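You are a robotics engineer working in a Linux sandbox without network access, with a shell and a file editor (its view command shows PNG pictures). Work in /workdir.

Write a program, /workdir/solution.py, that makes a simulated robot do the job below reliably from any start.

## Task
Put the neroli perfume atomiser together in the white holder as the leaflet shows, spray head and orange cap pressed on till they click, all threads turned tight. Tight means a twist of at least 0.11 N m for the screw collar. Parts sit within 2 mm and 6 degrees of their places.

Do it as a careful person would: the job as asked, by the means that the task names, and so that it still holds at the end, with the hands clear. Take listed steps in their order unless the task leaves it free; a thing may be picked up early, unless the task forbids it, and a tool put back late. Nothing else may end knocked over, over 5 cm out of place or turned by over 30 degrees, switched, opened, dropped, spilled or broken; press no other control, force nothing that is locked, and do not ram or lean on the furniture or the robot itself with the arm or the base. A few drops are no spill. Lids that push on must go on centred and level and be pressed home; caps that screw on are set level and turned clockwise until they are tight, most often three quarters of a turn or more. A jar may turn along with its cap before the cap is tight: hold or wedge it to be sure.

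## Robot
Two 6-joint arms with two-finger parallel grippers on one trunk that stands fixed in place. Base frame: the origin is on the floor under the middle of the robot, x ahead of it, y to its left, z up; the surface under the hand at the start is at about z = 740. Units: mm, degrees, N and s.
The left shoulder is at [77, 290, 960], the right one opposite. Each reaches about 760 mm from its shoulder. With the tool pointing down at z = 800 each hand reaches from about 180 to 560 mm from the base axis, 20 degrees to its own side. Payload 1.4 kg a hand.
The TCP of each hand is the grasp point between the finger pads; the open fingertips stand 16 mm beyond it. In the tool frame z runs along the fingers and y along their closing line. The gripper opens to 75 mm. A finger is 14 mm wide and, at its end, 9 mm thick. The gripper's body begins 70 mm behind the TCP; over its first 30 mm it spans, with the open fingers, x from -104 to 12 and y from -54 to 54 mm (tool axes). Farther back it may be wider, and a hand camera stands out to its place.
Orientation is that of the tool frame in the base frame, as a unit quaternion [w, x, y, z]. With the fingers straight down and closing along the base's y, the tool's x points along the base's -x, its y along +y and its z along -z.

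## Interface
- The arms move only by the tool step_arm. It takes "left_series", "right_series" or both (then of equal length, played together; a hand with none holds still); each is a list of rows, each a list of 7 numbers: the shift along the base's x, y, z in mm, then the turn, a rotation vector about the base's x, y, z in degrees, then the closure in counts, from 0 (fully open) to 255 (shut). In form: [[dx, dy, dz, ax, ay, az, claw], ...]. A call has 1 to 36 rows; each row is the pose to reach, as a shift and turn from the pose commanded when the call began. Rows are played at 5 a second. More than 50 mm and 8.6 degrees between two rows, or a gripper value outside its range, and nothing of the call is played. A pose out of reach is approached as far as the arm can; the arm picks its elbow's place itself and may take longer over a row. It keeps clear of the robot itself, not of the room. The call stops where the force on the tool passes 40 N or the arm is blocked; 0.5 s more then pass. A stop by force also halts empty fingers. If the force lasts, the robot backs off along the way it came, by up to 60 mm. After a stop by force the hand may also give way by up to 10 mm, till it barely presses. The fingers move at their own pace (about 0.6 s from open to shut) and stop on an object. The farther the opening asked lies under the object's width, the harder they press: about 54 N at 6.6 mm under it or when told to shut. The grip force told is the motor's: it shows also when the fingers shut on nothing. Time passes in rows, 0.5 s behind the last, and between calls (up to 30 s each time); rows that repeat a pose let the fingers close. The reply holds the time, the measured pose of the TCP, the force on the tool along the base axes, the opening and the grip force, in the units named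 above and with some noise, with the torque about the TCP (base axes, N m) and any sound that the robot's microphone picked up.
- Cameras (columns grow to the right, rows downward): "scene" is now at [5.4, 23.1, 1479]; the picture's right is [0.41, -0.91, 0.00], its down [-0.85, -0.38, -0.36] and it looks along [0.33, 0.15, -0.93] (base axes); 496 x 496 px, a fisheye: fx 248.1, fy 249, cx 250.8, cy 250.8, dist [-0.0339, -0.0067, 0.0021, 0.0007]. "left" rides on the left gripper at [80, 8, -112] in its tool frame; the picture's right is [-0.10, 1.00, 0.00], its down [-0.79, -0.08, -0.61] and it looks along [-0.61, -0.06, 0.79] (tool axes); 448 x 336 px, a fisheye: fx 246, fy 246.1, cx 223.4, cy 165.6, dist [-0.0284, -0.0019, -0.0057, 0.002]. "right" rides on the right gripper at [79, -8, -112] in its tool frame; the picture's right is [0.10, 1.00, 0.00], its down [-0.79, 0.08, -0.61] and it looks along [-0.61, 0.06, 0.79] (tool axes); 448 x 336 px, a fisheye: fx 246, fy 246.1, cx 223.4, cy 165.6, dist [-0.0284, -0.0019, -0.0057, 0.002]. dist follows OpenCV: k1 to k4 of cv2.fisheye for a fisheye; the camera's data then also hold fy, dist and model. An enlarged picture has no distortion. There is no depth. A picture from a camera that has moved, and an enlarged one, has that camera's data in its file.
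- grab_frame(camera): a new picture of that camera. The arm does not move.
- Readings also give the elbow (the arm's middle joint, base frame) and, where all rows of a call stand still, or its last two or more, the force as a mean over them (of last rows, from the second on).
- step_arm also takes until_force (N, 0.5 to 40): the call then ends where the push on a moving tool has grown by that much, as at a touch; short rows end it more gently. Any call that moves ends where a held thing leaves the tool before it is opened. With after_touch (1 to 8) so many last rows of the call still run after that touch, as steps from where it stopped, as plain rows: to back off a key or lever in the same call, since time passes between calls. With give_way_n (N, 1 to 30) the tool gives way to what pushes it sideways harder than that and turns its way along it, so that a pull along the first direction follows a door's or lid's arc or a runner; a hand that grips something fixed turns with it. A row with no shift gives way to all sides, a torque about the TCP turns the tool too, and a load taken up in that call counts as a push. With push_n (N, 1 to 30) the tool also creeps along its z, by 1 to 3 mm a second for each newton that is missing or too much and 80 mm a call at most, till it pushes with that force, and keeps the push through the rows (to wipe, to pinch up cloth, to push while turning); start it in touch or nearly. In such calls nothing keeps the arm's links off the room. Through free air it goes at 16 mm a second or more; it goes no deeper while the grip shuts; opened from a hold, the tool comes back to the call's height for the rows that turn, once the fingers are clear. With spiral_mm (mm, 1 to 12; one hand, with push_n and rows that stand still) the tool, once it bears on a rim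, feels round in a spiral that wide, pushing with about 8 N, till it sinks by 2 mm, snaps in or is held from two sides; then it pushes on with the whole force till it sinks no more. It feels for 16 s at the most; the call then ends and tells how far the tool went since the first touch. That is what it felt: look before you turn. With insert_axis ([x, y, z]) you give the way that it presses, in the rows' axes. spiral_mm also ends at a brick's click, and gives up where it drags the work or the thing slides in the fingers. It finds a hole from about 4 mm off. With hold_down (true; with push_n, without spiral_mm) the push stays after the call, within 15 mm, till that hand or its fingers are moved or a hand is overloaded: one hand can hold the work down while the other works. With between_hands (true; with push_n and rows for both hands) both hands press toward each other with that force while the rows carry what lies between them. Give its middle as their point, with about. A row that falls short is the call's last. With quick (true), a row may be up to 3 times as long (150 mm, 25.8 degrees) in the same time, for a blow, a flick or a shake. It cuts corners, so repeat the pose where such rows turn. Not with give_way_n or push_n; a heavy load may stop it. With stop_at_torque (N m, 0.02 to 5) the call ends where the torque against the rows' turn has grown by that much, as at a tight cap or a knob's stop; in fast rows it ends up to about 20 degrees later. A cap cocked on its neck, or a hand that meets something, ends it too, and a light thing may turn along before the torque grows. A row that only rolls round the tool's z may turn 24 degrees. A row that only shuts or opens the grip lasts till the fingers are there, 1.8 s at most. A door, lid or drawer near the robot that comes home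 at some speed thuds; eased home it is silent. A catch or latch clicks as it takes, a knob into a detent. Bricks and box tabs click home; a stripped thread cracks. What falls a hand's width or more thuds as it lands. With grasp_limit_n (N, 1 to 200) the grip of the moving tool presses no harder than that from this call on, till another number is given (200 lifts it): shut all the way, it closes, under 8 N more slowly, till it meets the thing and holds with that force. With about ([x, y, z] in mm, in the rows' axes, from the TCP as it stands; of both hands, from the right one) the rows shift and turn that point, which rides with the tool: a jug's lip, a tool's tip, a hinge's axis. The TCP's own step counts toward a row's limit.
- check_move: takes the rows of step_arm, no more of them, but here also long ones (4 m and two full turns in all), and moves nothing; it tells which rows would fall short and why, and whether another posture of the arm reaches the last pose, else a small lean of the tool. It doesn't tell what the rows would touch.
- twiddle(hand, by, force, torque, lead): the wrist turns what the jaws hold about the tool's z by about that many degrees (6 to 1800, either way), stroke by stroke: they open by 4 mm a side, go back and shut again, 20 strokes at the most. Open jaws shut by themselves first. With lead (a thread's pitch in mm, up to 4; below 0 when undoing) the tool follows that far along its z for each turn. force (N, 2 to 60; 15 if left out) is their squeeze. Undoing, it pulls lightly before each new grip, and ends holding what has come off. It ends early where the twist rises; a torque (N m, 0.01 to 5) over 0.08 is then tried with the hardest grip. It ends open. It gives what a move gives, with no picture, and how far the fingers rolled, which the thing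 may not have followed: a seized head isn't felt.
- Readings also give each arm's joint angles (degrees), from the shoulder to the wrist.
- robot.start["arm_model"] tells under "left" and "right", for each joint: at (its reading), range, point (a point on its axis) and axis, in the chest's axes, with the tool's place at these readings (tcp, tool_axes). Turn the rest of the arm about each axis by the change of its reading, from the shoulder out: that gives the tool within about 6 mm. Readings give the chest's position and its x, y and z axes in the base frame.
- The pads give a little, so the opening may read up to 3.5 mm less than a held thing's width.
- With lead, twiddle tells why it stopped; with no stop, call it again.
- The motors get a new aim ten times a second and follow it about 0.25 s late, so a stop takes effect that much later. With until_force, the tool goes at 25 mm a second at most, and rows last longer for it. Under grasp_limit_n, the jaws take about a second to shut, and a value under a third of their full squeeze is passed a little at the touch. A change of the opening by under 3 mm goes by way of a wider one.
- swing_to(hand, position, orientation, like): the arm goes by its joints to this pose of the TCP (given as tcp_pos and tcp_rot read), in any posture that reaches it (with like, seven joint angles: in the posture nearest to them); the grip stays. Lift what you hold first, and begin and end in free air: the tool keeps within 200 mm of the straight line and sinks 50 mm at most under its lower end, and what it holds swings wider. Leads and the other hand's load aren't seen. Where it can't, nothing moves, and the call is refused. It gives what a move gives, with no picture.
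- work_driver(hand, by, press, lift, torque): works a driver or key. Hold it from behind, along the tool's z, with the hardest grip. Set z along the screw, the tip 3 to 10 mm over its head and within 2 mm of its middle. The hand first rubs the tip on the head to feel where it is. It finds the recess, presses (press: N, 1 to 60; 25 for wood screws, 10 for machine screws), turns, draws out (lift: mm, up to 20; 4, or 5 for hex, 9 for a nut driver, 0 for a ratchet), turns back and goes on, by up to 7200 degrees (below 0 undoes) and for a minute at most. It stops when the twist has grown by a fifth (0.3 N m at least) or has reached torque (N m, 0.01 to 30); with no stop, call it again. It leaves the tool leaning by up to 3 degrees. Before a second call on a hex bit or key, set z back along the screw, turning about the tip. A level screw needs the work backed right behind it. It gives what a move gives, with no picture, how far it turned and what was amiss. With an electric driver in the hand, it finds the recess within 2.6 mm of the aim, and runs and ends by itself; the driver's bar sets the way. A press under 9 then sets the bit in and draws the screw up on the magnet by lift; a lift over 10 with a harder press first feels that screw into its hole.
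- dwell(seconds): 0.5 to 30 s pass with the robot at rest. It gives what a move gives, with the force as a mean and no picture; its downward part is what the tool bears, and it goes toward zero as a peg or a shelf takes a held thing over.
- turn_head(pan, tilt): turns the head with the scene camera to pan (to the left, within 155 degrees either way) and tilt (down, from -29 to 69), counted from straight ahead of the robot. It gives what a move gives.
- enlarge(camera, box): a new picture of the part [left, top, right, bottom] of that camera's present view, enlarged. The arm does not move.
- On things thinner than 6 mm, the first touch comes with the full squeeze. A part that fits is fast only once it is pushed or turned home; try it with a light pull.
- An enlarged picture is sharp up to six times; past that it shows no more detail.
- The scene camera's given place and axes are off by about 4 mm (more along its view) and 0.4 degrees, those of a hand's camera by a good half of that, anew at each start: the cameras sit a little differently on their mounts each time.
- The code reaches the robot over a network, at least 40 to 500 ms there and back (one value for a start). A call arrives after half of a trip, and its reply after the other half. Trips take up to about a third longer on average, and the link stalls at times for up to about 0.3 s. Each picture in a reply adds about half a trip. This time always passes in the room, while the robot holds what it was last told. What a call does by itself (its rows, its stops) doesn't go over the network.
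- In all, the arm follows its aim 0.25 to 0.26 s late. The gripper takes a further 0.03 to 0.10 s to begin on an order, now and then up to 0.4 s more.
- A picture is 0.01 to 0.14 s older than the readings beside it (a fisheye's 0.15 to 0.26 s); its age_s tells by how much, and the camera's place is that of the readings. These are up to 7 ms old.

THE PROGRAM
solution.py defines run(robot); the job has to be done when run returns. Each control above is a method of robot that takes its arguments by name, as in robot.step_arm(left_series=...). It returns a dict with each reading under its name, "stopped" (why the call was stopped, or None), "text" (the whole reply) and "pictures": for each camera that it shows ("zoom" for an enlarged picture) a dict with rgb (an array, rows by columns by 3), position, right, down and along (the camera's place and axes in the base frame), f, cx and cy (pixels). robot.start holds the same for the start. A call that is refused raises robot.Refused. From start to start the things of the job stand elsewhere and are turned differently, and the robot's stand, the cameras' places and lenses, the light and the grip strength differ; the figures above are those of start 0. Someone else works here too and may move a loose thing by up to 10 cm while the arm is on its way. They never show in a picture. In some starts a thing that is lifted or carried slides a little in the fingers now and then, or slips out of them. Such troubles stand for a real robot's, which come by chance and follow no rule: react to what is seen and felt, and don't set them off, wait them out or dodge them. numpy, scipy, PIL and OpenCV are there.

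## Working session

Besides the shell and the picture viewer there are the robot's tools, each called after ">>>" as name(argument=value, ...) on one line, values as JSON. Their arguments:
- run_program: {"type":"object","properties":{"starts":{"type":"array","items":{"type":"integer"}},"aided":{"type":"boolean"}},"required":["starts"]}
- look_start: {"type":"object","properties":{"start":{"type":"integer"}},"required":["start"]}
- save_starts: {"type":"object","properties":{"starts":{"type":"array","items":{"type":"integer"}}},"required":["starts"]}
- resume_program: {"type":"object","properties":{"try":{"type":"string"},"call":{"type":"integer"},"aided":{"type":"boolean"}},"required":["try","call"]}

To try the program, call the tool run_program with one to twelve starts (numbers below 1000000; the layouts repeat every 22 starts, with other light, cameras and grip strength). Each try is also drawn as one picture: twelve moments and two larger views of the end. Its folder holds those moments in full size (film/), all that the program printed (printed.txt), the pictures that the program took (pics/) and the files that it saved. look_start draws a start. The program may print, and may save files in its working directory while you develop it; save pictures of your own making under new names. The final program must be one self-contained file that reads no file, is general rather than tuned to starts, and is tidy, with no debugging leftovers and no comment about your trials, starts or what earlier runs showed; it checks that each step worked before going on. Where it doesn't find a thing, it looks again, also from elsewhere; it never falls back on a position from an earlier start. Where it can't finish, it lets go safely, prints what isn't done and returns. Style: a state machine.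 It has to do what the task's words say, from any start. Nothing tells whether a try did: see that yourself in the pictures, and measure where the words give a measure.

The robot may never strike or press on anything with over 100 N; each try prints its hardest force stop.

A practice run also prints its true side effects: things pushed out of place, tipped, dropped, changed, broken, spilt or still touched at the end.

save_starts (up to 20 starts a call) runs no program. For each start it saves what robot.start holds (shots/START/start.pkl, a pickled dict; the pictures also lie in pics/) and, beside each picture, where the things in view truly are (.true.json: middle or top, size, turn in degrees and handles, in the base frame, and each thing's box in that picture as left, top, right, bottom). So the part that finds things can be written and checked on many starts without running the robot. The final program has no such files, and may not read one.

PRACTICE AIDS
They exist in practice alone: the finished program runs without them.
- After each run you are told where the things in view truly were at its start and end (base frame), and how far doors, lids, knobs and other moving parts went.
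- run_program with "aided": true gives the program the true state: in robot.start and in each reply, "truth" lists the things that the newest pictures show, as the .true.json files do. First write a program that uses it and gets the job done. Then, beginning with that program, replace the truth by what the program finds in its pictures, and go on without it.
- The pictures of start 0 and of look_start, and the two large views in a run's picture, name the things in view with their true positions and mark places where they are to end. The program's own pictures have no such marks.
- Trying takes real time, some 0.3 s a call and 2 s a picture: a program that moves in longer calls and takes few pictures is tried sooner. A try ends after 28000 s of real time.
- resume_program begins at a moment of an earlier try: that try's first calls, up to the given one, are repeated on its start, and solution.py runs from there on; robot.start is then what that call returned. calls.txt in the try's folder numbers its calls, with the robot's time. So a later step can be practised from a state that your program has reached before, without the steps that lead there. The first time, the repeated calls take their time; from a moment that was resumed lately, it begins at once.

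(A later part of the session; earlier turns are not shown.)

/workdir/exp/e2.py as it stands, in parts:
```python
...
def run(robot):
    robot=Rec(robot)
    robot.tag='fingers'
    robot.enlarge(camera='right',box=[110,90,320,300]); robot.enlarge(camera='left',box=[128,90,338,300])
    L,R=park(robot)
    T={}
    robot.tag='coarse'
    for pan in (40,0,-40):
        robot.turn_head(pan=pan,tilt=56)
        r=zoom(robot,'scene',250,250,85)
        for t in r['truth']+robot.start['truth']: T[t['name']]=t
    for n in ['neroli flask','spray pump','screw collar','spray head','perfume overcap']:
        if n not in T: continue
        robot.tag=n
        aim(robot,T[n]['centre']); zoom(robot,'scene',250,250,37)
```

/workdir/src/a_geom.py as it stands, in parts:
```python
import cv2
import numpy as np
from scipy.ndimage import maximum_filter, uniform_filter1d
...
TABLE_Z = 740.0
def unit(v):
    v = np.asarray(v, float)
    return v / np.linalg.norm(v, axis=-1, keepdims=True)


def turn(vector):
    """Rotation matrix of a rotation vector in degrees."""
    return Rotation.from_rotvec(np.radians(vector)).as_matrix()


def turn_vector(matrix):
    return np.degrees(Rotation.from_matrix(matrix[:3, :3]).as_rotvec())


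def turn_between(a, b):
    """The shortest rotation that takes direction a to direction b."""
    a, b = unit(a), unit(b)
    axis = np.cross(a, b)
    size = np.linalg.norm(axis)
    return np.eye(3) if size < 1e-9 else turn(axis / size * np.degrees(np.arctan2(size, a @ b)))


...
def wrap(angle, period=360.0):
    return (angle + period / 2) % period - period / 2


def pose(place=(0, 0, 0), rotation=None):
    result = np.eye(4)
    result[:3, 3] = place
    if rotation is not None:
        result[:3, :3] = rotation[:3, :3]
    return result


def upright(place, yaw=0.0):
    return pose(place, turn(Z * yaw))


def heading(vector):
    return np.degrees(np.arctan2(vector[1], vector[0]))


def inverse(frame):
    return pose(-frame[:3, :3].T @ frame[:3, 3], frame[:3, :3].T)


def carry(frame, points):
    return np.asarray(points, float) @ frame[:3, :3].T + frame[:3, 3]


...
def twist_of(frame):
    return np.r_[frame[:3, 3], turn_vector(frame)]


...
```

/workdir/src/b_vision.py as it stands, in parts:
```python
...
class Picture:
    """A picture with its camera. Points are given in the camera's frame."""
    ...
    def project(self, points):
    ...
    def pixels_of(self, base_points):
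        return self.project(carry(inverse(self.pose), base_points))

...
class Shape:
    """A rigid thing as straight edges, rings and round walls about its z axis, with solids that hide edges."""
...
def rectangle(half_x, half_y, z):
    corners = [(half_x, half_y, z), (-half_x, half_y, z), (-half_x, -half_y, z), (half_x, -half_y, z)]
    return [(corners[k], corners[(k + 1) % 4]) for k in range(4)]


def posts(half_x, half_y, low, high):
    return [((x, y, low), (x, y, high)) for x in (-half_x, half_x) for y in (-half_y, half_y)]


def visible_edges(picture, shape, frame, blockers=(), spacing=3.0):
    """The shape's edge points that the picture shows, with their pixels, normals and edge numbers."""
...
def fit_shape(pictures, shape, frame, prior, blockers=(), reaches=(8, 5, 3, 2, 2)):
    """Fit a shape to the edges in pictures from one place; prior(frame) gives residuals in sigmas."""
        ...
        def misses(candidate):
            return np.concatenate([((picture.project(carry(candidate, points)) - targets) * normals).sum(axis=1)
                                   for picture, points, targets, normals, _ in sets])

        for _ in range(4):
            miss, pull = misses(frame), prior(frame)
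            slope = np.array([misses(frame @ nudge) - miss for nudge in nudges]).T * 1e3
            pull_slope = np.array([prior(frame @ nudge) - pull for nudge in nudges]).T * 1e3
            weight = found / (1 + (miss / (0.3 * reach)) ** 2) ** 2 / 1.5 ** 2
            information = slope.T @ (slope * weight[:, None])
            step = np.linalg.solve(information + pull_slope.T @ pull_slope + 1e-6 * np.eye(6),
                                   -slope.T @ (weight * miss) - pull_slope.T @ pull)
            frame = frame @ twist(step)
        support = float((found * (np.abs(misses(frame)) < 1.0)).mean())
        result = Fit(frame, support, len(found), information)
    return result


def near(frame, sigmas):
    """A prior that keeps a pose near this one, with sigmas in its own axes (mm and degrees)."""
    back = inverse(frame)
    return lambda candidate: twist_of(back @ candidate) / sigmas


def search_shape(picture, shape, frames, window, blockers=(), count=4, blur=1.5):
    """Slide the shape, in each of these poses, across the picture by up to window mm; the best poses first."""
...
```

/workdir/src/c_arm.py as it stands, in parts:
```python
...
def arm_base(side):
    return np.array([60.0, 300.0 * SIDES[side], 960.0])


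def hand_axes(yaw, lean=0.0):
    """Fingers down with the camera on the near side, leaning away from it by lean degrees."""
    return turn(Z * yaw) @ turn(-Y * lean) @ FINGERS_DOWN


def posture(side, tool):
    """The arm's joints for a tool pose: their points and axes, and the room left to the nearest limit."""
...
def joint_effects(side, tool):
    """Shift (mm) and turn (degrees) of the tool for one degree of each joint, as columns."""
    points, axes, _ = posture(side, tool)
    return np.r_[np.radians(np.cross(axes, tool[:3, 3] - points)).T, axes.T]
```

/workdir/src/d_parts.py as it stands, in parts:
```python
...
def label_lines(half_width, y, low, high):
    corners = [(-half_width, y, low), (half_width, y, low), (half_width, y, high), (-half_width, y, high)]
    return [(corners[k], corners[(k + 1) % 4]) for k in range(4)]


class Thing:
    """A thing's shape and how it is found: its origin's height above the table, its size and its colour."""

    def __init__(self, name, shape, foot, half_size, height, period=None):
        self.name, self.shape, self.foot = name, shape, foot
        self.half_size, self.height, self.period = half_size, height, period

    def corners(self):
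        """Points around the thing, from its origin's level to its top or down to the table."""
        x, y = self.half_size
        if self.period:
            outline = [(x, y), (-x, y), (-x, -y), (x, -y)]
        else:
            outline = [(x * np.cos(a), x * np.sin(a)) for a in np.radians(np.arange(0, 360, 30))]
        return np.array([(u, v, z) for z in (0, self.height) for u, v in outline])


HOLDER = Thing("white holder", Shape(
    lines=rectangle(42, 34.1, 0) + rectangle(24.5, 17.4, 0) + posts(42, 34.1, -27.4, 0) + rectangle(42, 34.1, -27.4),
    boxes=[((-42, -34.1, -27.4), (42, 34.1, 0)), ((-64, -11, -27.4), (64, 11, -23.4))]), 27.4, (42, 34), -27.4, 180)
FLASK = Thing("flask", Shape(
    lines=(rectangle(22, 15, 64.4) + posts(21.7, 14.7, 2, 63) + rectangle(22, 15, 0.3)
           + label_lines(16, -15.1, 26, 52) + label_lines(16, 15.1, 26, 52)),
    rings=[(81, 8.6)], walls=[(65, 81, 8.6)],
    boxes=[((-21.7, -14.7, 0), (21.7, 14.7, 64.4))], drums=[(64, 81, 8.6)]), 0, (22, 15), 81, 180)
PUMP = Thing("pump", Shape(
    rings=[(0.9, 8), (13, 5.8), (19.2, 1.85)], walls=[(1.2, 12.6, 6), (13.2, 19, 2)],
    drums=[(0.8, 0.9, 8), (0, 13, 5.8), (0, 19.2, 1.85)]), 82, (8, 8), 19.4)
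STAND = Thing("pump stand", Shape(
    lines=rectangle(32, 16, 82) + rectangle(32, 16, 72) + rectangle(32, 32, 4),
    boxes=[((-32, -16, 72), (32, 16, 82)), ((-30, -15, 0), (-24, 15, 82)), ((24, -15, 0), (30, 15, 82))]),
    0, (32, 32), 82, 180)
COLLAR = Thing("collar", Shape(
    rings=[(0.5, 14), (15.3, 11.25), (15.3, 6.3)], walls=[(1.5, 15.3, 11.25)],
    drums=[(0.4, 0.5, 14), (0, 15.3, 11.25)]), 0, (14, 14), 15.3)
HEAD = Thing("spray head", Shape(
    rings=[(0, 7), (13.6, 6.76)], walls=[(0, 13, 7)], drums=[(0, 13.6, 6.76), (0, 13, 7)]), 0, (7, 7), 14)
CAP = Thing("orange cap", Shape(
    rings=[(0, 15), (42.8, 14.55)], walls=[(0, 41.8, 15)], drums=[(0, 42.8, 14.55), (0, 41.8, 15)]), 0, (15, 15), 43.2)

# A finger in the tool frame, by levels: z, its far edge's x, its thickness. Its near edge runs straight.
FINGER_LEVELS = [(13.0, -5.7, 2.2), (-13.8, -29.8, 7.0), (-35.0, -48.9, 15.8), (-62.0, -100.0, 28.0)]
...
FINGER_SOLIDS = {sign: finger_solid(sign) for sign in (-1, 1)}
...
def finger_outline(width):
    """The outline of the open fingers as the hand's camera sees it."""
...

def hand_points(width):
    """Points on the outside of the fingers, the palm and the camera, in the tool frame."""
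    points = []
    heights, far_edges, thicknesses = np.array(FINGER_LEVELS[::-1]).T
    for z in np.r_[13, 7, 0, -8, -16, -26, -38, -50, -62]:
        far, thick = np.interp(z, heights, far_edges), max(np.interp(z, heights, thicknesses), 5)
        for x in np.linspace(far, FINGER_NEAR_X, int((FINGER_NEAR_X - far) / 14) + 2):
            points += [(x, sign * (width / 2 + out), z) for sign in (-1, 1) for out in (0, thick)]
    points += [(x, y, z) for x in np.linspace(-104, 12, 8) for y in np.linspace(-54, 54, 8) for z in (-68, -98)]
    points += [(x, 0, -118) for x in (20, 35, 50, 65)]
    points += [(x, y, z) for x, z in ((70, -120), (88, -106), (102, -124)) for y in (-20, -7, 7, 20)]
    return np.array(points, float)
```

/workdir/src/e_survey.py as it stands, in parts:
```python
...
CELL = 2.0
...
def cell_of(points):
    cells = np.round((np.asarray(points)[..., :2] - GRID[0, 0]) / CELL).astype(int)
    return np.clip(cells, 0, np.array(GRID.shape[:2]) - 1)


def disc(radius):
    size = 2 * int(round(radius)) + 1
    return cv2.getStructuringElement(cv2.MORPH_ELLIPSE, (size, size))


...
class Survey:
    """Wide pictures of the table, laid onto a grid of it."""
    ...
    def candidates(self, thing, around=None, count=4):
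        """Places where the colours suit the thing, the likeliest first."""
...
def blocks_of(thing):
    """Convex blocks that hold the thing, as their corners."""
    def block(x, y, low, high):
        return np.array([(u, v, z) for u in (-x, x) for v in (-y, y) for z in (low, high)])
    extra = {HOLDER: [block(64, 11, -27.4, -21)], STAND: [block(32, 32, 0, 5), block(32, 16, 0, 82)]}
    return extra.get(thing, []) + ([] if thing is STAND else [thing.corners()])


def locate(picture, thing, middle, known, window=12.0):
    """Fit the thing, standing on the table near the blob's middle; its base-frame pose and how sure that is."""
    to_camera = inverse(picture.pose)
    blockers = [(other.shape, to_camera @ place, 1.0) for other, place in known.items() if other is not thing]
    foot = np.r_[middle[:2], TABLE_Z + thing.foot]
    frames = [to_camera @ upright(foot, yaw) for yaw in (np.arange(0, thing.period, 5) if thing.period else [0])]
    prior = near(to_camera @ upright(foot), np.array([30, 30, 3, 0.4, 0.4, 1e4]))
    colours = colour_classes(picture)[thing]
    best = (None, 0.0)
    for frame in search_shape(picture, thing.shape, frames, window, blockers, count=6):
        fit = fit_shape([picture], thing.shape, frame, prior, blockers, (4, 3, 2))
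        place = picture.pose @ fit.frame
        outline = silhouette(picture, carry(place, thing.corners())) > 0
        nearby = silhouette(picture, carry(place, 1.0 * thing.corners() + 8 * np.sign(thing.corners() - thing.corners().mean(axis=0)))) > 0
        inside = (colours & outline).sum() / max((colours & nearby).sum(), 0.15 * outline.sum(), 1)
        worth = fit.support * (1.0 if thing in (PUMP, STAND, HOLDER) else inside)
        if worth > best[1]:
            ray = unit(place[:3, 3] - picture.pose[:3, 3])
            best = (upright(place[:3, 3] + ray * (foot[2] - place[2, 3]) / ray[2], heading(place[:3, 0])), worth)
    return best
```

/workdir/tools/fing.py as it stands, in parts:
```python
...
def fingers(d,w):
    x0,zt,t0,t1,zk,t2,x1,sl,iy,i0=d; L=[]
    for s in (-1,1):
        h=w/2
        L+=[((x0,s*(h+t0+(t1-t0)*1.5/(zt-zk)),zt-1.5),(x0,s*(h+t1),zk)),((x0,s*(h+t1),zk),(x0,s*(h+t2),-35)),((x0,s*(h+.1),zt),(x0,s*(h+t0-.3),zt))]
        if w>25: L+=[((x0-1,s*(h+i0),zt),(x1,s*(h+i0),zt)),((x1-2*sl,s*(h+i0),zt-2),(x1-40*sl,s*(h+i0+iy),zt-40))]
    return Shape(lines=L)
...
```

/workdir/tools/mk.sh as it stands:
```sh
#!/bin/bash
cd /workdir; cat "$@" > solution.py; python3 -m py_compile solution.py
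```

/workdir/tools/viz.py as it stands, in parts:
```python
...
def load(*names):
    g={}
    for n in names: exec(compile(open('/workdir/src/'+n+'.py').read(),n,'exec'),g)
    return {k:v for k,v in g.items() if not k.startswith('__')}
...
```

View /tmp/a.png

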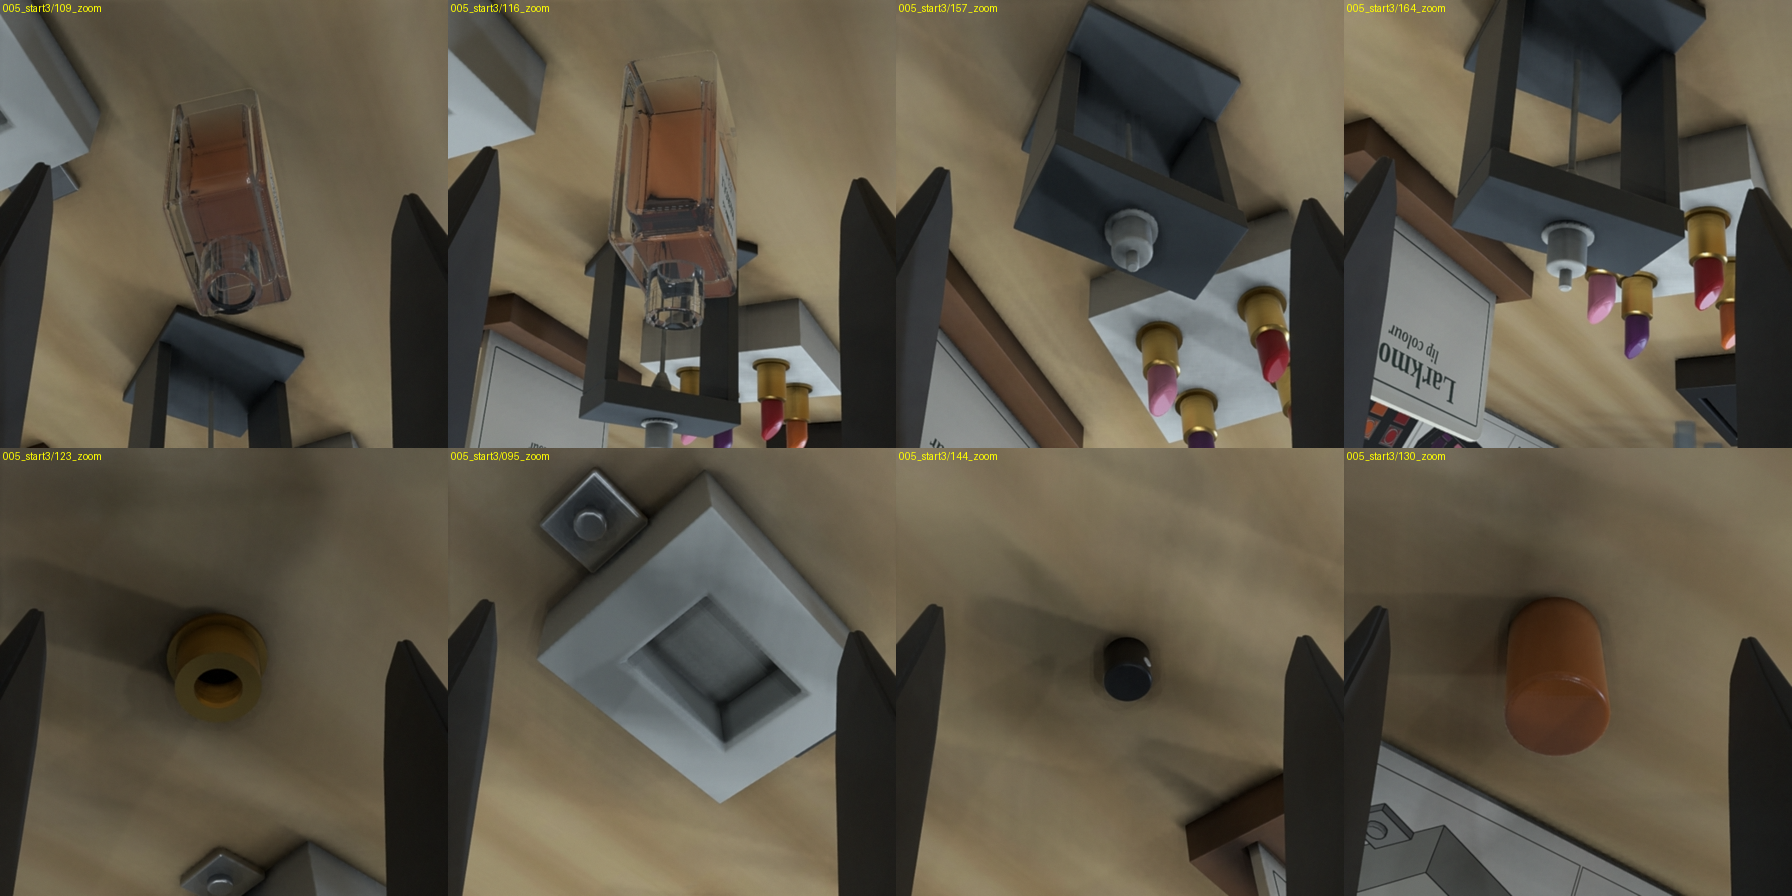

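```bash
cd /workdir && tools/py - <<'E'
import re
s=open('src/a_geom.py').read()
s+='''

def adjoint(frame):
    """Takes a small shift and turn, given in the axes that this frame is given in, to the frame's own axes."""
    back = frame[:3, :3].T
    return np.block([[back, back @ np.radians(np.cross(np.eye(3), frame[:3, 3])).T], [np.zeros((3, 3)), back]])


def raised(frame, height):
    return pose(Z * height) @ frame


def straightened(frame):
    return upright(frame[:3, 3], heading(frame[:3, 0]))
'''
open('src/a_geom.py','w').write(s)
s=open('src/b_vision.py').read()
s=s.replace('''def near(frame, sigmas):
    """A prior that keeps a pose near this one, with sigmas in its own axes (mm and degrees)."""
    back = inverse(frame)
    return lambda candidate: twist_of(back @ candidate) / sigmas
''','''def near(frame, spread):
    """A prior that keeps a pose near this one, with a covariance in its own axes (mm and degrees)."""
    back, scale = inverse(frame), np.linalg.inv(np.linalg.cholesky(spread))
    return lambda candidate: scale @ twist_of(back @ candidate)


def variances(*sigmas):
    return np.diag(np.square(sigmas, dtype=float))
''')
s=s.replace("weight = found / (1 + (miss / (0.3 * reach)) ** 2) ** 2 / 1.5 ** 2","weight = found / (1 + (miss / (0.3 * reach)) ** 2) ** 2 / max(1.0, found.sum() / 30)")
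open('src/b_vision.py','w').write(s)
s=open('src/e_survey.py').read()
s=s.replace("np.array([30, 30, 3, 0.4, 0.4, 1e4])","variances(30, 30, 3, 0.4, 0.4, 1e4)")
open('src/e_survey.py','w').write(s)
E
cat > src/f_hand.py <<'E'


# ---------------------------------------------------------------- a hand: where it truly is, its moves, its camera

class Trouble(Exception):
    """A step did not come out as it should."""


def claw_for(width):
    return float(np.clip(255 * (1 - width / 75), 0, 255))


def way_between(side, start, end, shares):
    """Poses on a way that sweeps round the arm's base and keeps the wrist's roll inside its range."""
    base = arm_base(side)
    parts = []
    for tool in (start, end):
        bearing = heading(tool[:3, 3] - base)
        yaw = wrap(heading(tool[:3, 1]) - 90 - bearing)
        parts.append((np.r_[turn(-Z * bearing) @ (tool[:3, 3] - base), bearing, yaw], turn(-Z * (bearing + yaw)) @ tool[:3, :3]))
    (first, first_rest), (last, last_rest) = parts
    rest = turn_vector(last_rest @ first_rest.T)
    poses = []
    for share in shares:
        *place, bearing, yaw = first + share * (last - first)
        poses.append(pose(base + turn(Z * bearing) @ place, turn(Z * (bearing + yaw)) @ turn(share * rest) @ first_rest))
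    return poses


def gap_between(a, b):
    """Distance (mm) and angle (degrees) between two poses."""
    return np.linalg.norm(a[:3, 3] - b[:3, 3]), np.linalg.norm(turn_vector(a[:3, :3] @ b[:3, :3].T))


class Hand:
    """One arm. A Kalman filter, fed by its camera, tracks how far the tool lies from its readings."""

    # Joint offsets, shift and turn of the arm's base, shift and turn of the tool, and errors that come and go.
    SIGMAS = np.r_[[1.3] * 6, 9, 9, 3, 0.4, 0.4, 0.8, [1.5] * 3, [0.4] * 3, [1.2] * 3, [0.3] * 3]

    def __init__(self, robot, side):
        self.robot, self.side = robot, side
        self.errors, self.spread = np.zeros(24), variances(*self.SIGMAS)
        self.claw, self.held, self.grip, self.reading = 0.0, None, None, None
        self.note(robot.start)
        self.lens = Picture(robot.start["pictures"][side])
        self.given_mount = self.mount = inverse(self.reading) @ self.lens.pose
        self.calibrated = False

    def note(self, reply):
        w, x, y, z = reply[self.side + "_tcp_rot"]
        self.moved_to(pose(reply[self.side + "_tcp_pos"], Rotation.from_quat([x, y, z, w]).as_matrix()))
        self.width = reply[self.side + "_width"]
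        self.force = np.array(reply[self.side + "_contact_force"], float)
        self.torque = np.array(reply[self.side + "_torque"], float)
        return reply

    def moved_to(self, reading):
        if self.reading is not None:
            distance, angle = gap_between(reading, self.reading)
            keep = np.r_[np.ones(18), np.full(6, np.exp(-(distance + 3 * angle) / 120))]
            self.errors = keep * self.errors
            self.spread = self.spread * np.outer(keep, keep) + np.diag((1 - keep ** 2) * self.SIGMAS ** 2)
        self.reading = reading

    def effects(self, reading):
        """The shift and turn of the tool, in the base's axes, that each error causes."""
        lever = adjoint(pose(reading[:3, 3] - arm_base(self.side)))
        return np.c_[joint_effects(self.side, reading), lever, np.kron(np.eye(2), reading[:3, :3]), np.eye(6)]

    @property
    def tool(self):
        error = self.effects(self.reading) @ self.errors
        return pose(self.reading[:3, 3] + error[:3], turn(error[3:]) @ self.reading[:3, :3])

    def reading_at(self, tool):
        reading = tool
        for _ in range(3):
            error = self.effects(reading) @ self.errors
            reading = pose(tool[:3, 3] - error[:3], turn(-error[3:]) @ tool[:3, :3])
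        return reading

    def play(self, readings, **options):
        """Go through these poses, given as the readings would tell them."""
        start = self.reading
        rows = [[float(value) for value in (*(goal[:3, 3] - start[:3, 3]), *turn_vector(goal[:3, :3] @ start[:3, :3].T), self.claw)]
                for goal in readings]
        return self.note(self.robot.step_arm(**{self.side + "_series": rows}, **options))

    def move(self, goal, pace=40.0, **options):
        """Move smoothly to a true pose, by at most pace mm a row."""
        end = self.reading_at(goal)
        probe = way_between(self.side, self.reading, end, np.linspace(0, 1, 7))
        steps = np.array([gap_between(a, b) for a, b in zip(probe, probe[1:])]).max(axis=0) * 6
        count = int(1.5 * max(steps[0] / pace, steps[1] / 7.5)) + 1
        shares = np.arange(1, count + 1) / count
        readings = way_between(self.side, self.reading, end, shares ** 2 * (3 - 2 * shares))
        while True:
            reply = self.play(readings[:24], **options)
            readings = readings[24:]
            if reply["stopped"] or not readings:
                return reply
            return self.move(goal, pace, **options)

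    def reach(self, goal, within=3.0, pace=40.0, tries=8):
        """Move through free air until the tool is so near the goal; a tenth of a degree counts as 0.2 mm."""
        for _ in range(tries):
            distance, angle = gap_between(goal, self.tool)
            if max(distance, 2 * angle) < within:
                return
            reply = self.move(goal, pace)
            if reply["stopped"]:
                raise Trouble(f"the {self.side} hand was stopped on its way: {reply['stopped']}")

    def set_claw(self, width, **options):
        self.claw = claw_for(width)
        return self.play([self.reading] * 3, **options)

    def picture(self, points, margin):
        """An enlarged picture around these points of the camera's frame, or None if they are out of view."""
        pixels = self.lens.project(points)
        size = np.array([self.lens.width, self.lens.height])
        spare = margin * self.lens.focal[0] / np.linalg.norm(points, axis=1).min()
        low, high = np.maximum(pixels.min(axis=0) - spare, 0), np.minimum(pixels.max(axis=0) + spare, size)
        if (high - low).min() < 12:
            return None
        half = np.clip((high - low).max() / 2, 40, size.min() / 2)
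        middle = np.clip((low + high) / 2, half, size - half)
        box = [int(value) for value in (*(middle - half), *(middle + half))]
        picture = Picture(self.robot.enlarge(camera=self.side, box=box)["pictures"]["zoom"])
        self.moved_to(picture.pose @ inverse(self.given_mount))
        return picture

    def calibrate(self):
        """Find the camera's true place on the hand from the outline of the open fingers."""
        outline, given = finger_outline(self.width), inverse(self.given_mount)
        picture = self.picture(carry(given, np.array(outline.lines).reshape(-1, 3)), 3)
        frames = [given @ pose(depth * unit(self.given_mount[:3, 3])) for depth in (-6, -3, 0, 3, 6)]
        spread = adjoint(given) @ variances(2.5, 2.5, 2.5, 0.3, 0.3, 0.3) @ adjoint(given).T
        fits = [fit_shape([picture], outline, frame, near(given, spread), reaches=(5, 3, 2, 2))
                for frame in search_shape(picture, outline, frames, 8, count=2)]
        best = max(fits, key=lambda fit: fit.support)
        self.calibrated = best.support > 0.5
        if self.calibrated:
            self.mount = inverse(best.frame)

    def blockers(self, places, thing):
        """All that may hide the thing from the camera."""
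        from_tool = inverse(self.mount)
        from_base = inverse(self.tool @ self.mount)
        found = [(FINGER_SOLIDS[sign], from_tool @ pose(Y * sign * self.width / 2), 1.0) for sign in (-1, 1)]
        found += [(other.shape, from_base @ place, 0.8) for other, place in places.items() if other not in (thing, self.held)]
        if self.held not in (None, thing):
            found.append((self.held.shape, from_tool @ self.grip, 1.0))
        return found

    def learn(self, slope, before, change, information):
        """Update the filter from a fit that moved a thing by change, whose covariance was before."""
        gain = self.spread @ slope.T @ np.linalg.inv(before)
        after = np.linalg.inv(np.linalg.inv(before) + information)
        self.errors = self.errors + gain @ change
        self.spread = self.spread - gain @ (before - after) @ gain.T

    def look_at(self, thing, places, doubt, picture=None, least=0.45):
        """Fit a thing that stands near its known place, with that covariance; its place, or None if it isn't seen."""
        def expected():
            slope = -adjoint(pose(-self.tool[:3, 3]) @ places[thing]) @ self.effects(self.reading)
            before = slope @ self.spread @ slope.T + doubt
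            return inverse(self.tool @ self.mount) @ places[thing], slope, before
        frame, slope, before = expected()
        window = float(np.clip(3 * np.sqrt(np.linalg.eigvalsh(before[:3, :3]).max()), 4, 40))
        picture = picture or self.picture(carry(frame, thing.corners()), window)
        if picture is None:
            return None
        frame, slope, before = expected()
        fit = best_fit(picture, thing, frame, before, window, self.blockers(places, thing))
        if fit.support < least:
            return None
        self.learn(slope, before, twist_of(inverse(frame) @ fit.frame), fit.information)
        return self.tool @ self.mount @ fit.frame

    def look_at_held(self, places, picture=None, least=0.45):
        """Measure how the held thing sits in the fingers; whether it was seen there."""
        frame = inverse(self.mount) @ self.grip
        picture = picture or self.picture(carry(frame, self.held.corners()), 6)
        spread = adjoint(self.grip) @ variances(2.5, 0.8, 3, 1.2, 4, 1.2) @ adjoint(self.grip).T
        fit = best_fit(picture, self.held, frame, spread, 7, self.blockers(places, self.held))
        if fit.support >= least:
            self.grip = self.mount @ fit.frame
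        return fit.support >= least


def best_fit(picture, thing, frame, spread, window, blockers):
    """Search for the thing around a pose with this covariance and fit it there."""
    prior = near(frame, spread)
    span = min(2.5 * np.sqrt(spread[5, 5]), thing.period / 2) if thing.period else 0
    frames = [frame @ upright(0, yaw) for yaw in 4 * np.arange(-int(span / 4), int(span / 4) + 1)]
    fits = [fit_shape([picture], thing.shape, start, prior, blockers, (6, 4, 3, 2, 2))
            for start in [frame] + search_shape(picture, thing.shape, frames, window, blockers, count=3, blur=2.5)]
    return max(fits, key=lambda fit: fit.support - 0.005 * np.square(prior(fit.frame)).sum())
E
cat > src/g_plan.py <<'E'


# ---------------------------------------------------------------- choosing a hand and a grip

LEANS = (0, 8, 15, 22, 29, 35, 40, 45)
CARRY_Z = 868.0


def tool_on(thing, place, yaw, lean):
    """The tool's pose that grips the upright thing at this place."""
    axes = hand_axes(yaw, lean)
    lowest = min((axes @ (x, 0, FINGER_TIP_Z))[2] for x in (FINGER_NEAR_X, FINGER_LEVELS[0][1]))
    pad = axes @ (1 + lean / 30, 0, FINGER_TIP_Z - thing.pad_depth)
    return pose(place[:3, 3] + (-pad[0], -pad[1], thing.tip_height - lowest), axes)


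def grip_width(thing, place, yaw):
    if not thing.period:
        return thing.grip_width
    return 2 * thing.half_size[int(abs(wrap(yaw - heading(place[:3, 0]), 180)) < 45)]


class Clearance:
    """How high things stand around each spot of the table, within a few margins."""

    MARGINS = (2, 6, 12, 22)

    def __init__(self, others, places):
        heights = others.copy()
        for thing, place in places.items():
            for block in blocks_of(thing):
                points = carry(place, block)
                mask = cv2.fillConvexPoly(np.zeros(heights.shape, np.uint8), cv2.convexHull(cell_of(points)[:, ::-1].astype(np.int32)), 1)
                heights = np.maximum(heights, mask * np.float32(points[:, 2].max()))
        self.maps = np.array([cv2.dilate(heights, disc(margin / CELL)) for margin in self.MARGINS])

    def gaps(self, points):
        """For each margin, the least height of these points over what is below them."""
        cells = cell_of(points)
        return (points[:, 2] - self.maps[:, cells[:, 0], cells[:, 1]]).min(axis=1)

    def cost(self, tool, width):
        points = carry(tool, hand_points(width))
        gaps = self.gaps(points[points[:, 2] > -np.inf])
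        return float(np.array([100, 12, 3, 0.7]) @ (gaps < 1.5))

    def hidden_share(self, eye, points):
        """The share of the points that things on the table hide from the eye."""
        rays = points[:, None] + (eye - points)[:, None] * np.linspace(0.04, 0.9, 30)[None, :, None]
        cells = cell_of(rays)
        return float((rays[..., 2] < self.maps[0][cells[..., 0], cells[..., 1]] - 1).any(axis=1).mean())


def posture_cost(side, tools):
    room = min(posture(side, tool)[2] for tool in tools)
    return 60 / room if room > 3 else 100 - room


def best_yaw(hand, thing, place, lean, yaws, clearance, lift, seen):
    """The cheapest of these yaws for a hand that leans so, and its cost."""
    bearing = heading(place[:3, 3] - arm_base(hand.side))
    options = []
    for yaw in yaws:
        tool = tool_on(thing, place, yaw, lean)
        cost = posture_cost(hand.side, [tool, raised(tool, lift)]) + (wrap(yaw - bearing) / 70) ** 2
        if cost < 100:
            cost += clearance.cost(tool, grip_width(thing, place, yaw) + 2 * thing.spare)
            cost += 8 * clearance.hidden_share(carry(raised(tool, 15), hand.mount[:3, 3]), seen)
        options.append((cost, yaw))
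    return min(options)
E
```

```text
(no output)
```

```bash
cd /workdir && tools/py - <<'E'
s=open('src/d_parts.py').read()
a=s.index('class Thing:'); b=s.index('# A finger in the tool frame')
new='''class Thing:
    """A thing's shape, its origin's height over the table, and its half size and span of heights from there."""

    def __init__(self, name, shape, foot, half_size, span, period=None):
        self.name, self.shape, self.foot = name, shape, foot
        self.half_size, self.span, self.period = half_size, span, period

    def corners(self):
        x, y = self.half_size
        if self.period:
            outline = [(x, y), (-x, y), (-x, -y), (x, -y)]
        else:
            outline = [(x * np.cos(a), x * np.sin(a)) for a in np.radians(np.arange(0, 360, 30))]
        return np.array([(u, v, z) for z in self.span for u, v in outline])


class Part(Thing):
    """A thing to be fitted: how it is gripped, and at what heights over the holder it enters and comes to sit."""

    def __init__(self, *thing, grip_width, tip_height, pad_depth, spare, entry, seat):
        super().__init__(*thing)
        self.grip_width, self.tip_height, self.pad_depth, self.spare = grip_width, tip_height, pad_depth, spare
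        self.entry, self.seat = entry, seat


HOLDER = Thing("white holder", Shape(
    lines=rectangle(42, 34.1, 0) + rectangle(24.5, 17.4, 0) + posts(42, 34.1, -27.4, 0) + rectangle(42, 34.1, -27.4),
    boxes=[((-42, -34.1, -27.4), (42, 34.1, 0)), ((-64, -11, -27.4), (64, 11, -23.4))]), 27.4, (42, 34), (-27.4, 0), 180)
STAND = Thing("pump stand", Shape(
    lines=rectangle(32, 16, 82) + rectangle(32, 16, 72) + rectangle(32, 32, 4),
    boxes=[((-32, -16, 72), (32, 16, 82)), ((-30, -15, 0), (-24, 15, 82)), ((24, -15, 0), (30, 15, 82))]),
    0, (32, 32), (0, 82), 180)
FLASK = Part("flask", Shape(
    lines=(rectangle(22, 15, 64.4) + posts(21.7, 14.7, 2, 63) + rectangle(22, 15, 0.3)
           + label_lines(16, -15.1, 26, 52) + label_lines(16, 15.1, 26, 52)),
    rings=[(81, 8.6)], walls=[(65, 81, 8.6)],
    boxes=[((-21.7, -14.7, 0), (21.7, 14.7, 64.4))], drums=[(64, 81, 8.6)]), 0, (22, 15), (0, 81), 180,
    grip_width=44, tip_height=35, pad_depth=13, spare=9, entry=0, seat=-21)
PUMP = Part("pump", Shape(
    rings=[(0.9, 8), (13, 5.8), (19.2, 1.85)], walls=[(1.2, 12.6, 6), (13.2, 19, 2)],
    drums=[(0.8, 0.9, 8), (0, 13, 5.8), (0, 19.2, 1.85)]), 82, (8, 8), (-69, 19.4),
    grip_width=12, tip_height=4, pad_depth=5, spare=8, entry=129, seat=60)
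COLLAR = Part("collar", Shape(
    rings=[(0.5, 14), (15.3, 11.25), (15.3, 6.3)], walls=[(1.5, 15.3, 11.25)],
    drums=[(0.4, 0.5, 14), (0, 15.3, 11.25)]), 0, (14, 14), (0, 15.3),
    grip_width=22.5, tip_height=5, pad_depth=5, spare=8, entry=79.4, seat=49)
HEAD = Part("spray head", Shape(
    rings=[(0, 7), (13.6, 6.76)], walls=[(0, 13, 7)], drums=[(0, 13.6, 6.76), (0, 13, 7)]), 0, (7, 7), (0, 14),
    grip_width=14, tip_height=4, pad_depth=5, spare=7, entry=79.4, seat=74)
CAP = Part("orange cap", Shape(
    rings=[(0, 15), (42.8, 14.55)], walls=[(0, 41.8, 15)], drums=[(0, 42.8, 14.55), (0, 41.8, 15)]), 0, (15, 15), (0, 43.2),
    grip_width=30, tip_height=18, pad_depth=12, spare=7, entry=88, seat=50)
PARTS = [FLASK, PUMP, COLLAR, HEAD, CAP]

'''
open('src/d_parts.py','w').write(s[:a]+new+s[b:])
s=open('src/f_hand.py').read()
s=s.replace("frame @ upright(0, yaw)","frame @ upright(0 * Z, yaw)")
open('src/f_hand.py','w').write(s)
s=open('src/g_plan.py').read()
s=s.replace('''        points = carry(tool, hand_points(width))
        gaps = self.gaps(points[points[:, 2] > -np.inf])
        return float(np.array([100, 12, 3, 0.7]) @ (gaps < 1.5))''','''        return float(np.array([100, 12, 3, 0.7]) @ (self.gaps(carry(tool, hand_points(width))) < 1.5))''')
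open('src/g_plan.py','w').write(s)
s=open('src/d_parts.py').read()
s=s.replace("def hand_points(width):","@functools.lru_cache(maxsize=None)\ndef hand_points(width):")
open('src/d_parts.py','w').write(s)
s=open('src/a_geom.py').read()
s=s.replace("import cv2\n","import functools\n\nimport cv2\n")
open('src/a_geom.py','w').write(s)
E
cat > exp/dev.py <<'E'


# ======================= dev overlay (never in the final program)
import pickle, io, time, traceback, os
np.set_printoptions(precision=1,suppress=True,linewidth=200)
_LOG=[None]
def log(*a):
    if _LOG[0] is None: _LOG[0]=open('log.txt','w')
    print(*a,file=_LOG[0],flush=True)
class Rec:
    def __init__(s,robot,n=0):
        s.r=robot; s.start=robot.start; s.Refused=robot.Refused; s.n=n; s.f=open('rec.pkl','wb'); s.tag=None; s.truth={}
        s.put('start',{},robot.start)
    def put(s,name,kw,r):
        d={k:v for k,v in r.items() if k!='pictures'}
        d['pictures']={c:{k:v for k,v in p.items() if k!='rgb'} for c,p in r.get('pictures',{}).items()}
        for t in r.get('truth',[]) or []: s.truth[t['name']]=t
        pickle.dump(dict(n=s.n,name=name,kw=kw,r=d,tag=s.tag),s.f); s.f.flush()
        if name in('step_arm','twiddle','dwell'):
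            for h in('left','right'):
                if h+'_series' in kw or kw.get('hand')==h:
                    rows=kw.get(h+'_series',[[]]); o={k:v for k,v in kw.items() if 'series' not in k}
                    extra=[l for l in r['text'].split('\n') if not l.startswith(('left_','right_','chest','clock','head pan'))]
                    log(f"  {s.n} {h[0]} {len(rows)}x{np.array(rows[-1])} {o or ''} -> {np.array(r[h+'_tcp_pos'])} F{np.array(r[h+'_contact_force'])} T{r[h+'_torque']} w{r[h+'_width']} g{r[h+'_grip_force']}",*extra)
    def __getattr__(s,name):
        def f(**kw):
            s.n+=1
            r=getattr(s.r,name)(**kw); s.put(name,kw,r); return r
        return f
REC=[None]
def overlay(P,shape,frame,blockers,text,name):
    im=(255*(P.rgb/255.)**0.7).astype(np.uint8); sc=1.5
    im=cv2.resize(im,None,fx=sc,fy=sc,interpolation=cv2.INTER_CUBIC)
    for u,v in visible_edges(P,shape,frame,blockers,spacing=5)[1]: cv2.circle(im,(int(((u+.5)*sc-.5)*16),int(((v+.5)*sc-.5)*16)),14,(0,255,0),-1,cv2.LINE_AA,4)
    if P.width==448: im=im[::-1,::-1].copy()
    cv2.putText(im,text,(3,20),0,.7,(255,255,0),2,cv2.LINE_AA)
    k=0
    while os.path.exists(f'ov_{REC[0].n:03d}_{k}.jpg'): k+=1
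    cv2.imwrite(f'ov_{REC[0].n:03d}_{k}.jpg',im[:,:,::-1])
_best_fit=best_fit
def best_fit(picture,thing,frame,spread,window,blockers,*a,**k):
    fit=_best_fit(picture,thing,frame,spread,window,blockers,*a,**k)
    d=twist_of(inverse(frame)@fit.frame)
    log(f'  {REC[0].n} fit {thing.name} s={fit.support:.2f} n={fit.count} d={d} sig={np.sqrt(np.diag(spread))} f={picture.focal[0]:.0f} dist={np.linalg.norm(frame[:3,3]):.0f}')
    overlay(picture,thing.shape,fit.frame,blockers,f'{REC[0].n} {thing.name} {fit.support:.2f}',thing.name)
    with open('fits.pkl','ab') as f: _Pk(f).dump(dict(n=REC[0].n,thing=thing.name,frame=frame,fit=fit.frame,support=fit.support,spread=spread,window=window,tag=REC[0].tag,
        pic=dict(rgb=picture.rgb.astype(np.uint8),position=picture.pose[:3,3],right=picture.pose[:3,0],down=picture.pose[:3,1],along=picture.pose[:3,2],f=picture.focal[0],cx=picture.centre[0],cy=picture.centre[1]),blockers=blockers))
    return fit
def _names():
    d={}
    for k,v in globals().items():
        if isinstance(v,Thing): d[id(v)]=k; d[id(v.shape)]=k+'.shape'
        elif isinstance(v,type) and v.__module__==Thing.__module__: d[id(v)]=k
    for s in(-1,1): d[id(FINGER_SOLIDS[s])]=f'FINGER_SOLIDS[{s}]'
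    d[id(REC[0])]='REC[0]'
    return d
class _Pk(pickle.Pickler):
    def __init__(s,f): super().__init__(f); s.names=_names()
    def persistent_id(s,o): return s.names.get(id(o))
class _Un(pickle.Unpickler):
    def persistent_load(s,p): return eval(p,globals())
def checkpoint(job,state):
    import gzip
    log(f'== {REC[0].n} {state}'); REC[0].tag=state
    with gzip.open(f'ck_{REC[0].n:03d}_{state}.pk','wb',1) as f: _Pk(f).dump(job)
def restore(path):
    import gzip
    return _Un(gzip.open(path,'rb')).load()
NAMES={FLASK:'neroli flask',PUMP:'spray pump',COLLAR:'screw collar',HEAD:'spray head',CAP:'perfume overcap',STAND:'pump holder'}
E
cat > src/h_job.py <<'E'


# ---------------------------------------------------------------- the job

PARKED = {"left": pose((150, 480, 1020), hand_axes(60)), "right": pose((110, -490, 1020), hand_axes(-75))}
FIXED = variances(0.01, 0.01, 0.01, 0.01, 0.01, 0.01)


def standing(sideways, yaw):
    return variances(sideways, sideways, 0.3, 0.1, 0.1, yaw)


class Job:
    def __init__(self, robot):
        self.robot = robot
        self.hands = {side: Hand(robot, side) for side in SIDES}
        self.places, self.others = {}, None
        self.todo = list(PARTS)
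        self.hand = self.lean = self.pick_yaw = self.place_yaw = None

    @property
    def part(self):
        return self.todo[0]

    def seat(self, part):
        return raised(self.places[HOLDER], part.seat)

    def clearance(self, *without):
        return Clearance(self.others, {thing: place for thing, place in self.places.items() if thing not in without})

    def travel(self, goal, within=3.0):
        """Go to the goal, over all that stands in the way."""
        hand = self.hand
        points = hand_points(round(hand.width))
        if hand.held:
            points = np.r_[points, carry(hand.grip, hand.held.corners())]
        clearance, start = self.clearance(hand.held), hand.tool
        far = gap_between(start, goal)[0] > 220
        level = 0.0
        for tool in way_between(hand.side, start, goal, np.linspace(0, 1, 25)):
            placed = carry(tool, points)
            lack = max(9 - clearance.gaps(placed)[2], CARRY_Z - placed[:, 2].min() if far else 0)
            if lack > 0:
                level = max(level, tool[2, 3] + lack)
        for tool in (start, goal):
            if level > min(start[2, 3], goal[2, 3]):
                hand.reach(raised(tool, max(0, level - tool[2, 3])), within=5, tries=3)
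        hand.reach(goal, within)

    def lower(self, goal, step=8.0, force=10.0):
        """Go straight down to the goal in short steps that take out sideways errors; whether it touched first."""
        hand = self.hand
        free = hand.force[2]
        for _ in range(int((hand.tool[2, 3] - goal[2, 3]) / step) + 7):
            above = hand.tool[2, 3] - goal[2, 3]
            if above < 0.6:
                return False
            reply = hand.move(raised(goal, max(0, above - step)), pace=6, until_force=force)
            if reply["stopped"] or hand.force[2] - free > force:
                return True
        return False

    def yaws_at(self, place):
        return heading(place[:3, 0]) + np.arange(0, 360, 90 if self.part.period else 12)

    def plan(self):
        part, place, seat = self.part, self.places[self.part], self.seat(self.part)
        around_pick, around_seat = self.clearance(part), self.clearance(part, *PARTS[:PARTS.index(part)])
        seen = carry(place, part.corners() * (0.9, 0.9, 0) + Z * part.span[1] / 3)
        options = []
        for hand in self.hands.values():
            for lean in LEANS:
                for quarter in ((0, 1) if part.period else (0,)):
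                    choose = slice(quarter, None, 2) if part.period else slice(None)
                    pick = best_yaw(hand, part, place, lean, self.yaws_at(place)[choose], around_pick, CARRY_Z - place[2, 3] - part.span[0], seen)
                    put = best_yaw(hand, part, seat, lean, self.yaws_at(seat)[choose], around_seat, part.entry - part.seat + 20, seat[None, :3, 3] + 30 * Z)
                    cost = pick[0] + put[0] + ((lean - 15) / 16) ** 2 + (4 if part.period and not quarter else 0)
                    options.append((cost, hand.side, lean, pick[1], put[1]))
        cost, side, self.lean, self.pick_yaw, self.place_yaw = min(options)
        log('plan', min(options))
        if self.hand not in (None, self.hands[side]):
            self.travel(PARKED[self.hand.side], within=15)
        self.hand = self.hands[side]
        return "approach"

    def view_pose(self, tool):
        """The pose back along the fingers from this one, with the fingertips at carrying height."""
        return tool @ pose(Z * (CARRY_Z + 20 - tool[2, 3]) / tool[2, 2])

    def approach(self):
        hand, part = self.hand, self.part
        if hand.claw:
            hand.set_claw(75)
        if not hand.calibrated:
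            self.travel(self.view_pose(tool_on(COLLAR, self.places[HOLDER], self.place_yaw, self.lean)), within=10)
            hand.calibrate()
            log('mount', hand.calibrated, twist_of(hand.mount @ inverse(hand.given_mount)))
            if hand.look_at(HOLDER, self.places, FIXED) is None:
                raise Trouble("the holder isn't seen")
        self.travel(self.view_pose(tool_on(part, self.places[part], self.pick_yaw, self.lean)), within=10)
        for doubt in (standing(8, 8), standing(2, 2)):
            place = hand.look_at(part, self.places, doubt, least=0.3)
            if place is None:
                raise Trouble(f"the {part.name} isn't seen")
            log('seen', place[:3, 3], heading(place[:3, 0]), 'err', twist_of(pose(-hand.reading[:3, 3]) @ hand.tool @ inverse(hand.reading) @ pose(hand.reading[:3, 3])))
            if part.period:
                self.pick_yaw += wrap(heading(place[:3, 0]) - self.pick_yaw, 90)
            self.places[part] = upright((*place[:2, 3], TABLE_Z + part.foot), heading(place[:3, 0]))
            self.travel(raised(tool_on(part, self.places[part], self.pick_yaw, self.lean), part.span[1] - part.tip_height + 10), within=2)
        return "grasp"

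    def grasp(self):
        hand, part = self.hand, self.part
        width = grip_width(part, self.places[part], self.pick_yaw)
        hand.set_claw(width + 2 * part.spare)
        goal = tool_on(part, self.places[part], self.pick_yaw, self.lean)
        if self.lower(goal):
            raise Trouble("touched")
        log('at grasp', twist_of(inverse(goal) @ hand.tool))
        hand.set_claw(0, grasp_limit_n=30)
        hand.play([hand.reading] * 3)
        hand.held, hand.grip = part, inverse(hand.tool) @ self.places[part]
        hand.grip[1, 3] = 0
        hand.look_at_held(self.places, least=0.3)
        hand.reach(raised(hand.tool, 12), pace=6, within=4)
        for _ in range(3 if part is PUMP else 0):
            hand.reach(raised(hand.tool, 22), pace=8, within=4)
        return "carry"

    def aligned(self, height):
        """The tool's pose that holds the part upright on the holder's axis, this high over it."""
        hand, holder = self.hand, self.places[HOLDER]
        tool = pose(rotation=hand_axes(self.place_yaw, self.lean))
        axes = turn_between((tool @ hand.grip)[:3, 2], Z) @ tool[:3, :3]
        if self.part.period:
            axes = turn(Z * wrap(heading(holder[:3, 0]) - heading(axes @ hand.grip[:3, 0]), 180)) @ axes
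        return pose(self.axis() + Z * height - axes @ hand.grip[:3, 3], axes)

    def axis(self):
        return self.places[HOLDER][:3, 3]

    def carry(self):
        hand, part = self.hand, self.part
        self.travel(self.aligned(part.entry + 15), within=3)
        for height in (8, 4):
            hand.look_at_held(self.places, least=0.3)
            if hand.look_at(HOLDER, self.places, FIXED) is None:
                raise Trouble("the holder isn't seen")
            log('off', twist_of(inverse(self.aligned(part.entry)) @ hand.tool), 'grip', twist_of(inverse(tool_on(part, np.eye(4), 0, self.lean)) @ np.eye(4)), hand.grip[:3, 3])
            hand.reach(self.aligned(part.entry + height), within=0.8, pace=10)
        return "insert"

    def insert(self):
        hand, part = self.hand, self.part
        touched = self.lower(self.aligned(part.seat - 6), step=5)
        place = hand.tool @ hand.grip
        log('inserted', touched, twist_of(inverse(self.places[HOLDER]) @ place))
        hand.look_at_held(self.places, least=0.3)
        self.places[part] = upright(self.axis() + Z * (place[2, 3] - self.axis()[2]), heading(self.places[HOLDER][:3, 0]))
        return "release"

    def release(self):
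        hand, part = self.hand, self.part
        hand.set_claw(hand.width + 2 * part.spare)
        hand.held = None
        hand.reach(raised(hand.tool, part.span[1] + 20), pace=15, within=5)
        hand.look_at(HOLDER, self.places, FIXED)
        place = hand.look_at(part, self.places, variances(1, 1, 3, 1, 1, 1), least=0.2)
        if place is not None:
            log('placed', twist_of(inverse(self.places[HOLDER]) @ place))
        self.todo.pop(0)
        return "plan" if self.todo else None
E
cat > exp/r1.py <<'E'
def aim(robot,P):
    pan=np.degrees(np.arctan2(P[1],P[0])); tilt=np.degrees(np.arctan2(1490-P[2],np.hypot(P[0],P[1])-25))
    robot.turn_head(pan=float(pan),tilt=float(min(tilt,69)))
def survey(self):
    robot=self.robot
    for side,hand in self.hands.items():
        q=Rotation.from_matrix(PARKED[side][:3,:3]).as_quat()
        hand.note(robot.swing_to(hand=side,position=PARKED[side][:3,3].tolist(),orientation=[q[3],*q[:3]]))
    pics=[]
    for pan in (40,0,-40):
        robot.turn_head(pan=pan,tilt=56)
        pics.append(Picture(robot.enlarge(camera='scene',box=[165,165,335,335])['pictures']['zoom']))
    S=Survey(pics); res=[]
    for m in S.candidates(HOLDER):
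        P=max(S.pictures,key=lambda P:-np.linalg.norm(P.pixels_of(m)-P.centre)); res.append(locate(P,HOLDER,m,{}))
    self.places[HOLDER]=max(res,key=lambda r:r[1])[0]
    for th,n in NAMES.items():
        t=robot.truth[n]; self.places[th]=upright((*t['centre'][:2],TABLE_Z+th.foot),t['yaw'])
    self.others=S.heights(self.places)
    aim(robot,self.places[HOLDER][:3,3])
    return 'plan'
Job.survey=survey
RESUME=None
STOP=lambda job,state: job.part is COLLAR and state=='release'
def run(robot):
    REC[0]=robot=Rec(robot)
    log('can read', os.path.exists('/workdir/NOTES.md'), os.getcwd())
    if RESUME: job=restore(RESUME); robot.n=int(RESUME.split('ck_')[1][:3]); state=RESUME.split('_')[-1][:-3]
    else: job=Job(robot); state='survey'
    try:
        while state:
            checkpoint(job,state)
            if STOP(job,state): break
            state=getattr(job,state)()
    except Exception: print(traceback.format_exc()[-900:])
E
cat > tools/dev.sh <<'E'
#!/bin/bash
cd /workdir; tools/mk.sh src/[a-h]_*.py exp/dev.py "$@"
E
chmod +x tools/dev.sh; tools/dev.sh exp/r1.py
```

```text
(no output)
```

>>> run_program(starts=[3], aided=true)

```text
start 3: the program ran to its end; ended at 50 s after 36 calls; force stops 0; side effects: none; picture: runs/009_start3/film.png
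truly, at the start (base frame, mm): neroli flask middle [424.0, -215.0, 780.0], turned -147.0 degrees; screw collar middle [286.0, -346.0, 748.0], turned -56.0 degrees; spray head middle [573.0, -306.0, 747.0], turned -136.0 degrees; perfume overcap middle [516.0, -464.0, 761.0], turned 152.0 degrees; pump holder middle [537.0, -181.0, 781.0], turned -96.0 degrees; red lipstick refill middle [588.0, -99.0, 779.0], turned -135.0 degrees; leaflet middle [676.0, -549.0, 873.0], turned -141.0 degrees; orange lipstick refill middle [622.0, -65.0, 779.0], turned -135.0 degrees; pink lipstick refill middle [622.0, -133.0, 779.0], turned -135.0 degrees; refill holder middle [622.0, -99.0, 754.0], turned -135.0 degrees; supply carton middle [198.0, -813.0, 785.0], turned -131.0 degrees; purple lipstick refill middle [656.0, -99.0, 779.0], turned -135.0 degrees
truly, at the end (base frame, mm): neroli flask middle [403.0, -256.0, 773.0], turned -135.0 degrees; spray pump middle [537.0, -181.0, 797.0], turned -96.0 degrees; screw collar middle [286.0, -346.0, 748.0], turned -56.0 degrees; spray head middle [573.0, -306.0, 747.0], turned -136.0 degrees; perfume overcap middle [516.0, -464.0, 761.0], turned 152.0 degrees; pump holder middle [537.0, -181.0, 781.0], turned -96.0 degrees; pink lipstick refill middle [622.0, -133.0, 779.0], turned -135.0 degrees; red lipstick refill middle [588.0, -99.0, 779.0], turned -135.0 degrees; cream header sign middle [686.0, -205.0, 795.0], turned -135.0 degrees; slotted sign holder middle [686.0, -205.0, 749.0], turned -135.0 degrees; refill holder middle [622.0, -99.0, 754.0], turned -135.0 degrees; purple lipstick refill middle [656.0, -99.0, 779.0], turned -135.0 degrees; orange lipstick refill middle [622.0, -65.0, 779.0], turned -135.0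 degrees; leaflet middle [676.0, -549.0, 873.0], turned -141.0 degrees
Traceback (most recent call last):
  File "solution.py", line 1172, in run
    state=getattr(job,state)()
  File "solution.py", line 1041, in carry
    self.travel(self.aligned(part.entry + 15), within=3)
    ~~~~~~~~~~~^^^^^^^^^^^^^^^^^^^^^^^^^^^^^^^^^^^^^^^^^
  File "solution.py", line 944, in travel
    hand.reach(raised(tool, max(0, level - tool[2, 3])), within=5, tries=3)
    ~~~~~~~~~~^^^^^^^^^^^^^^^^^^^^^^^^^^^^^^^^^^^^^^^^^^^^^^^^^^^^^^^^^^^^^
  File "solution.py", line 742, in reach
    raise Trouble(f"the {self.side} hand was stopped on its way: {reply['stopped']}")
<run_path>.Trouble: the right hand was stopped on its way: stopped in row 4 (right hand): the held thing left the tool; the commanded pose is now the measured one
```

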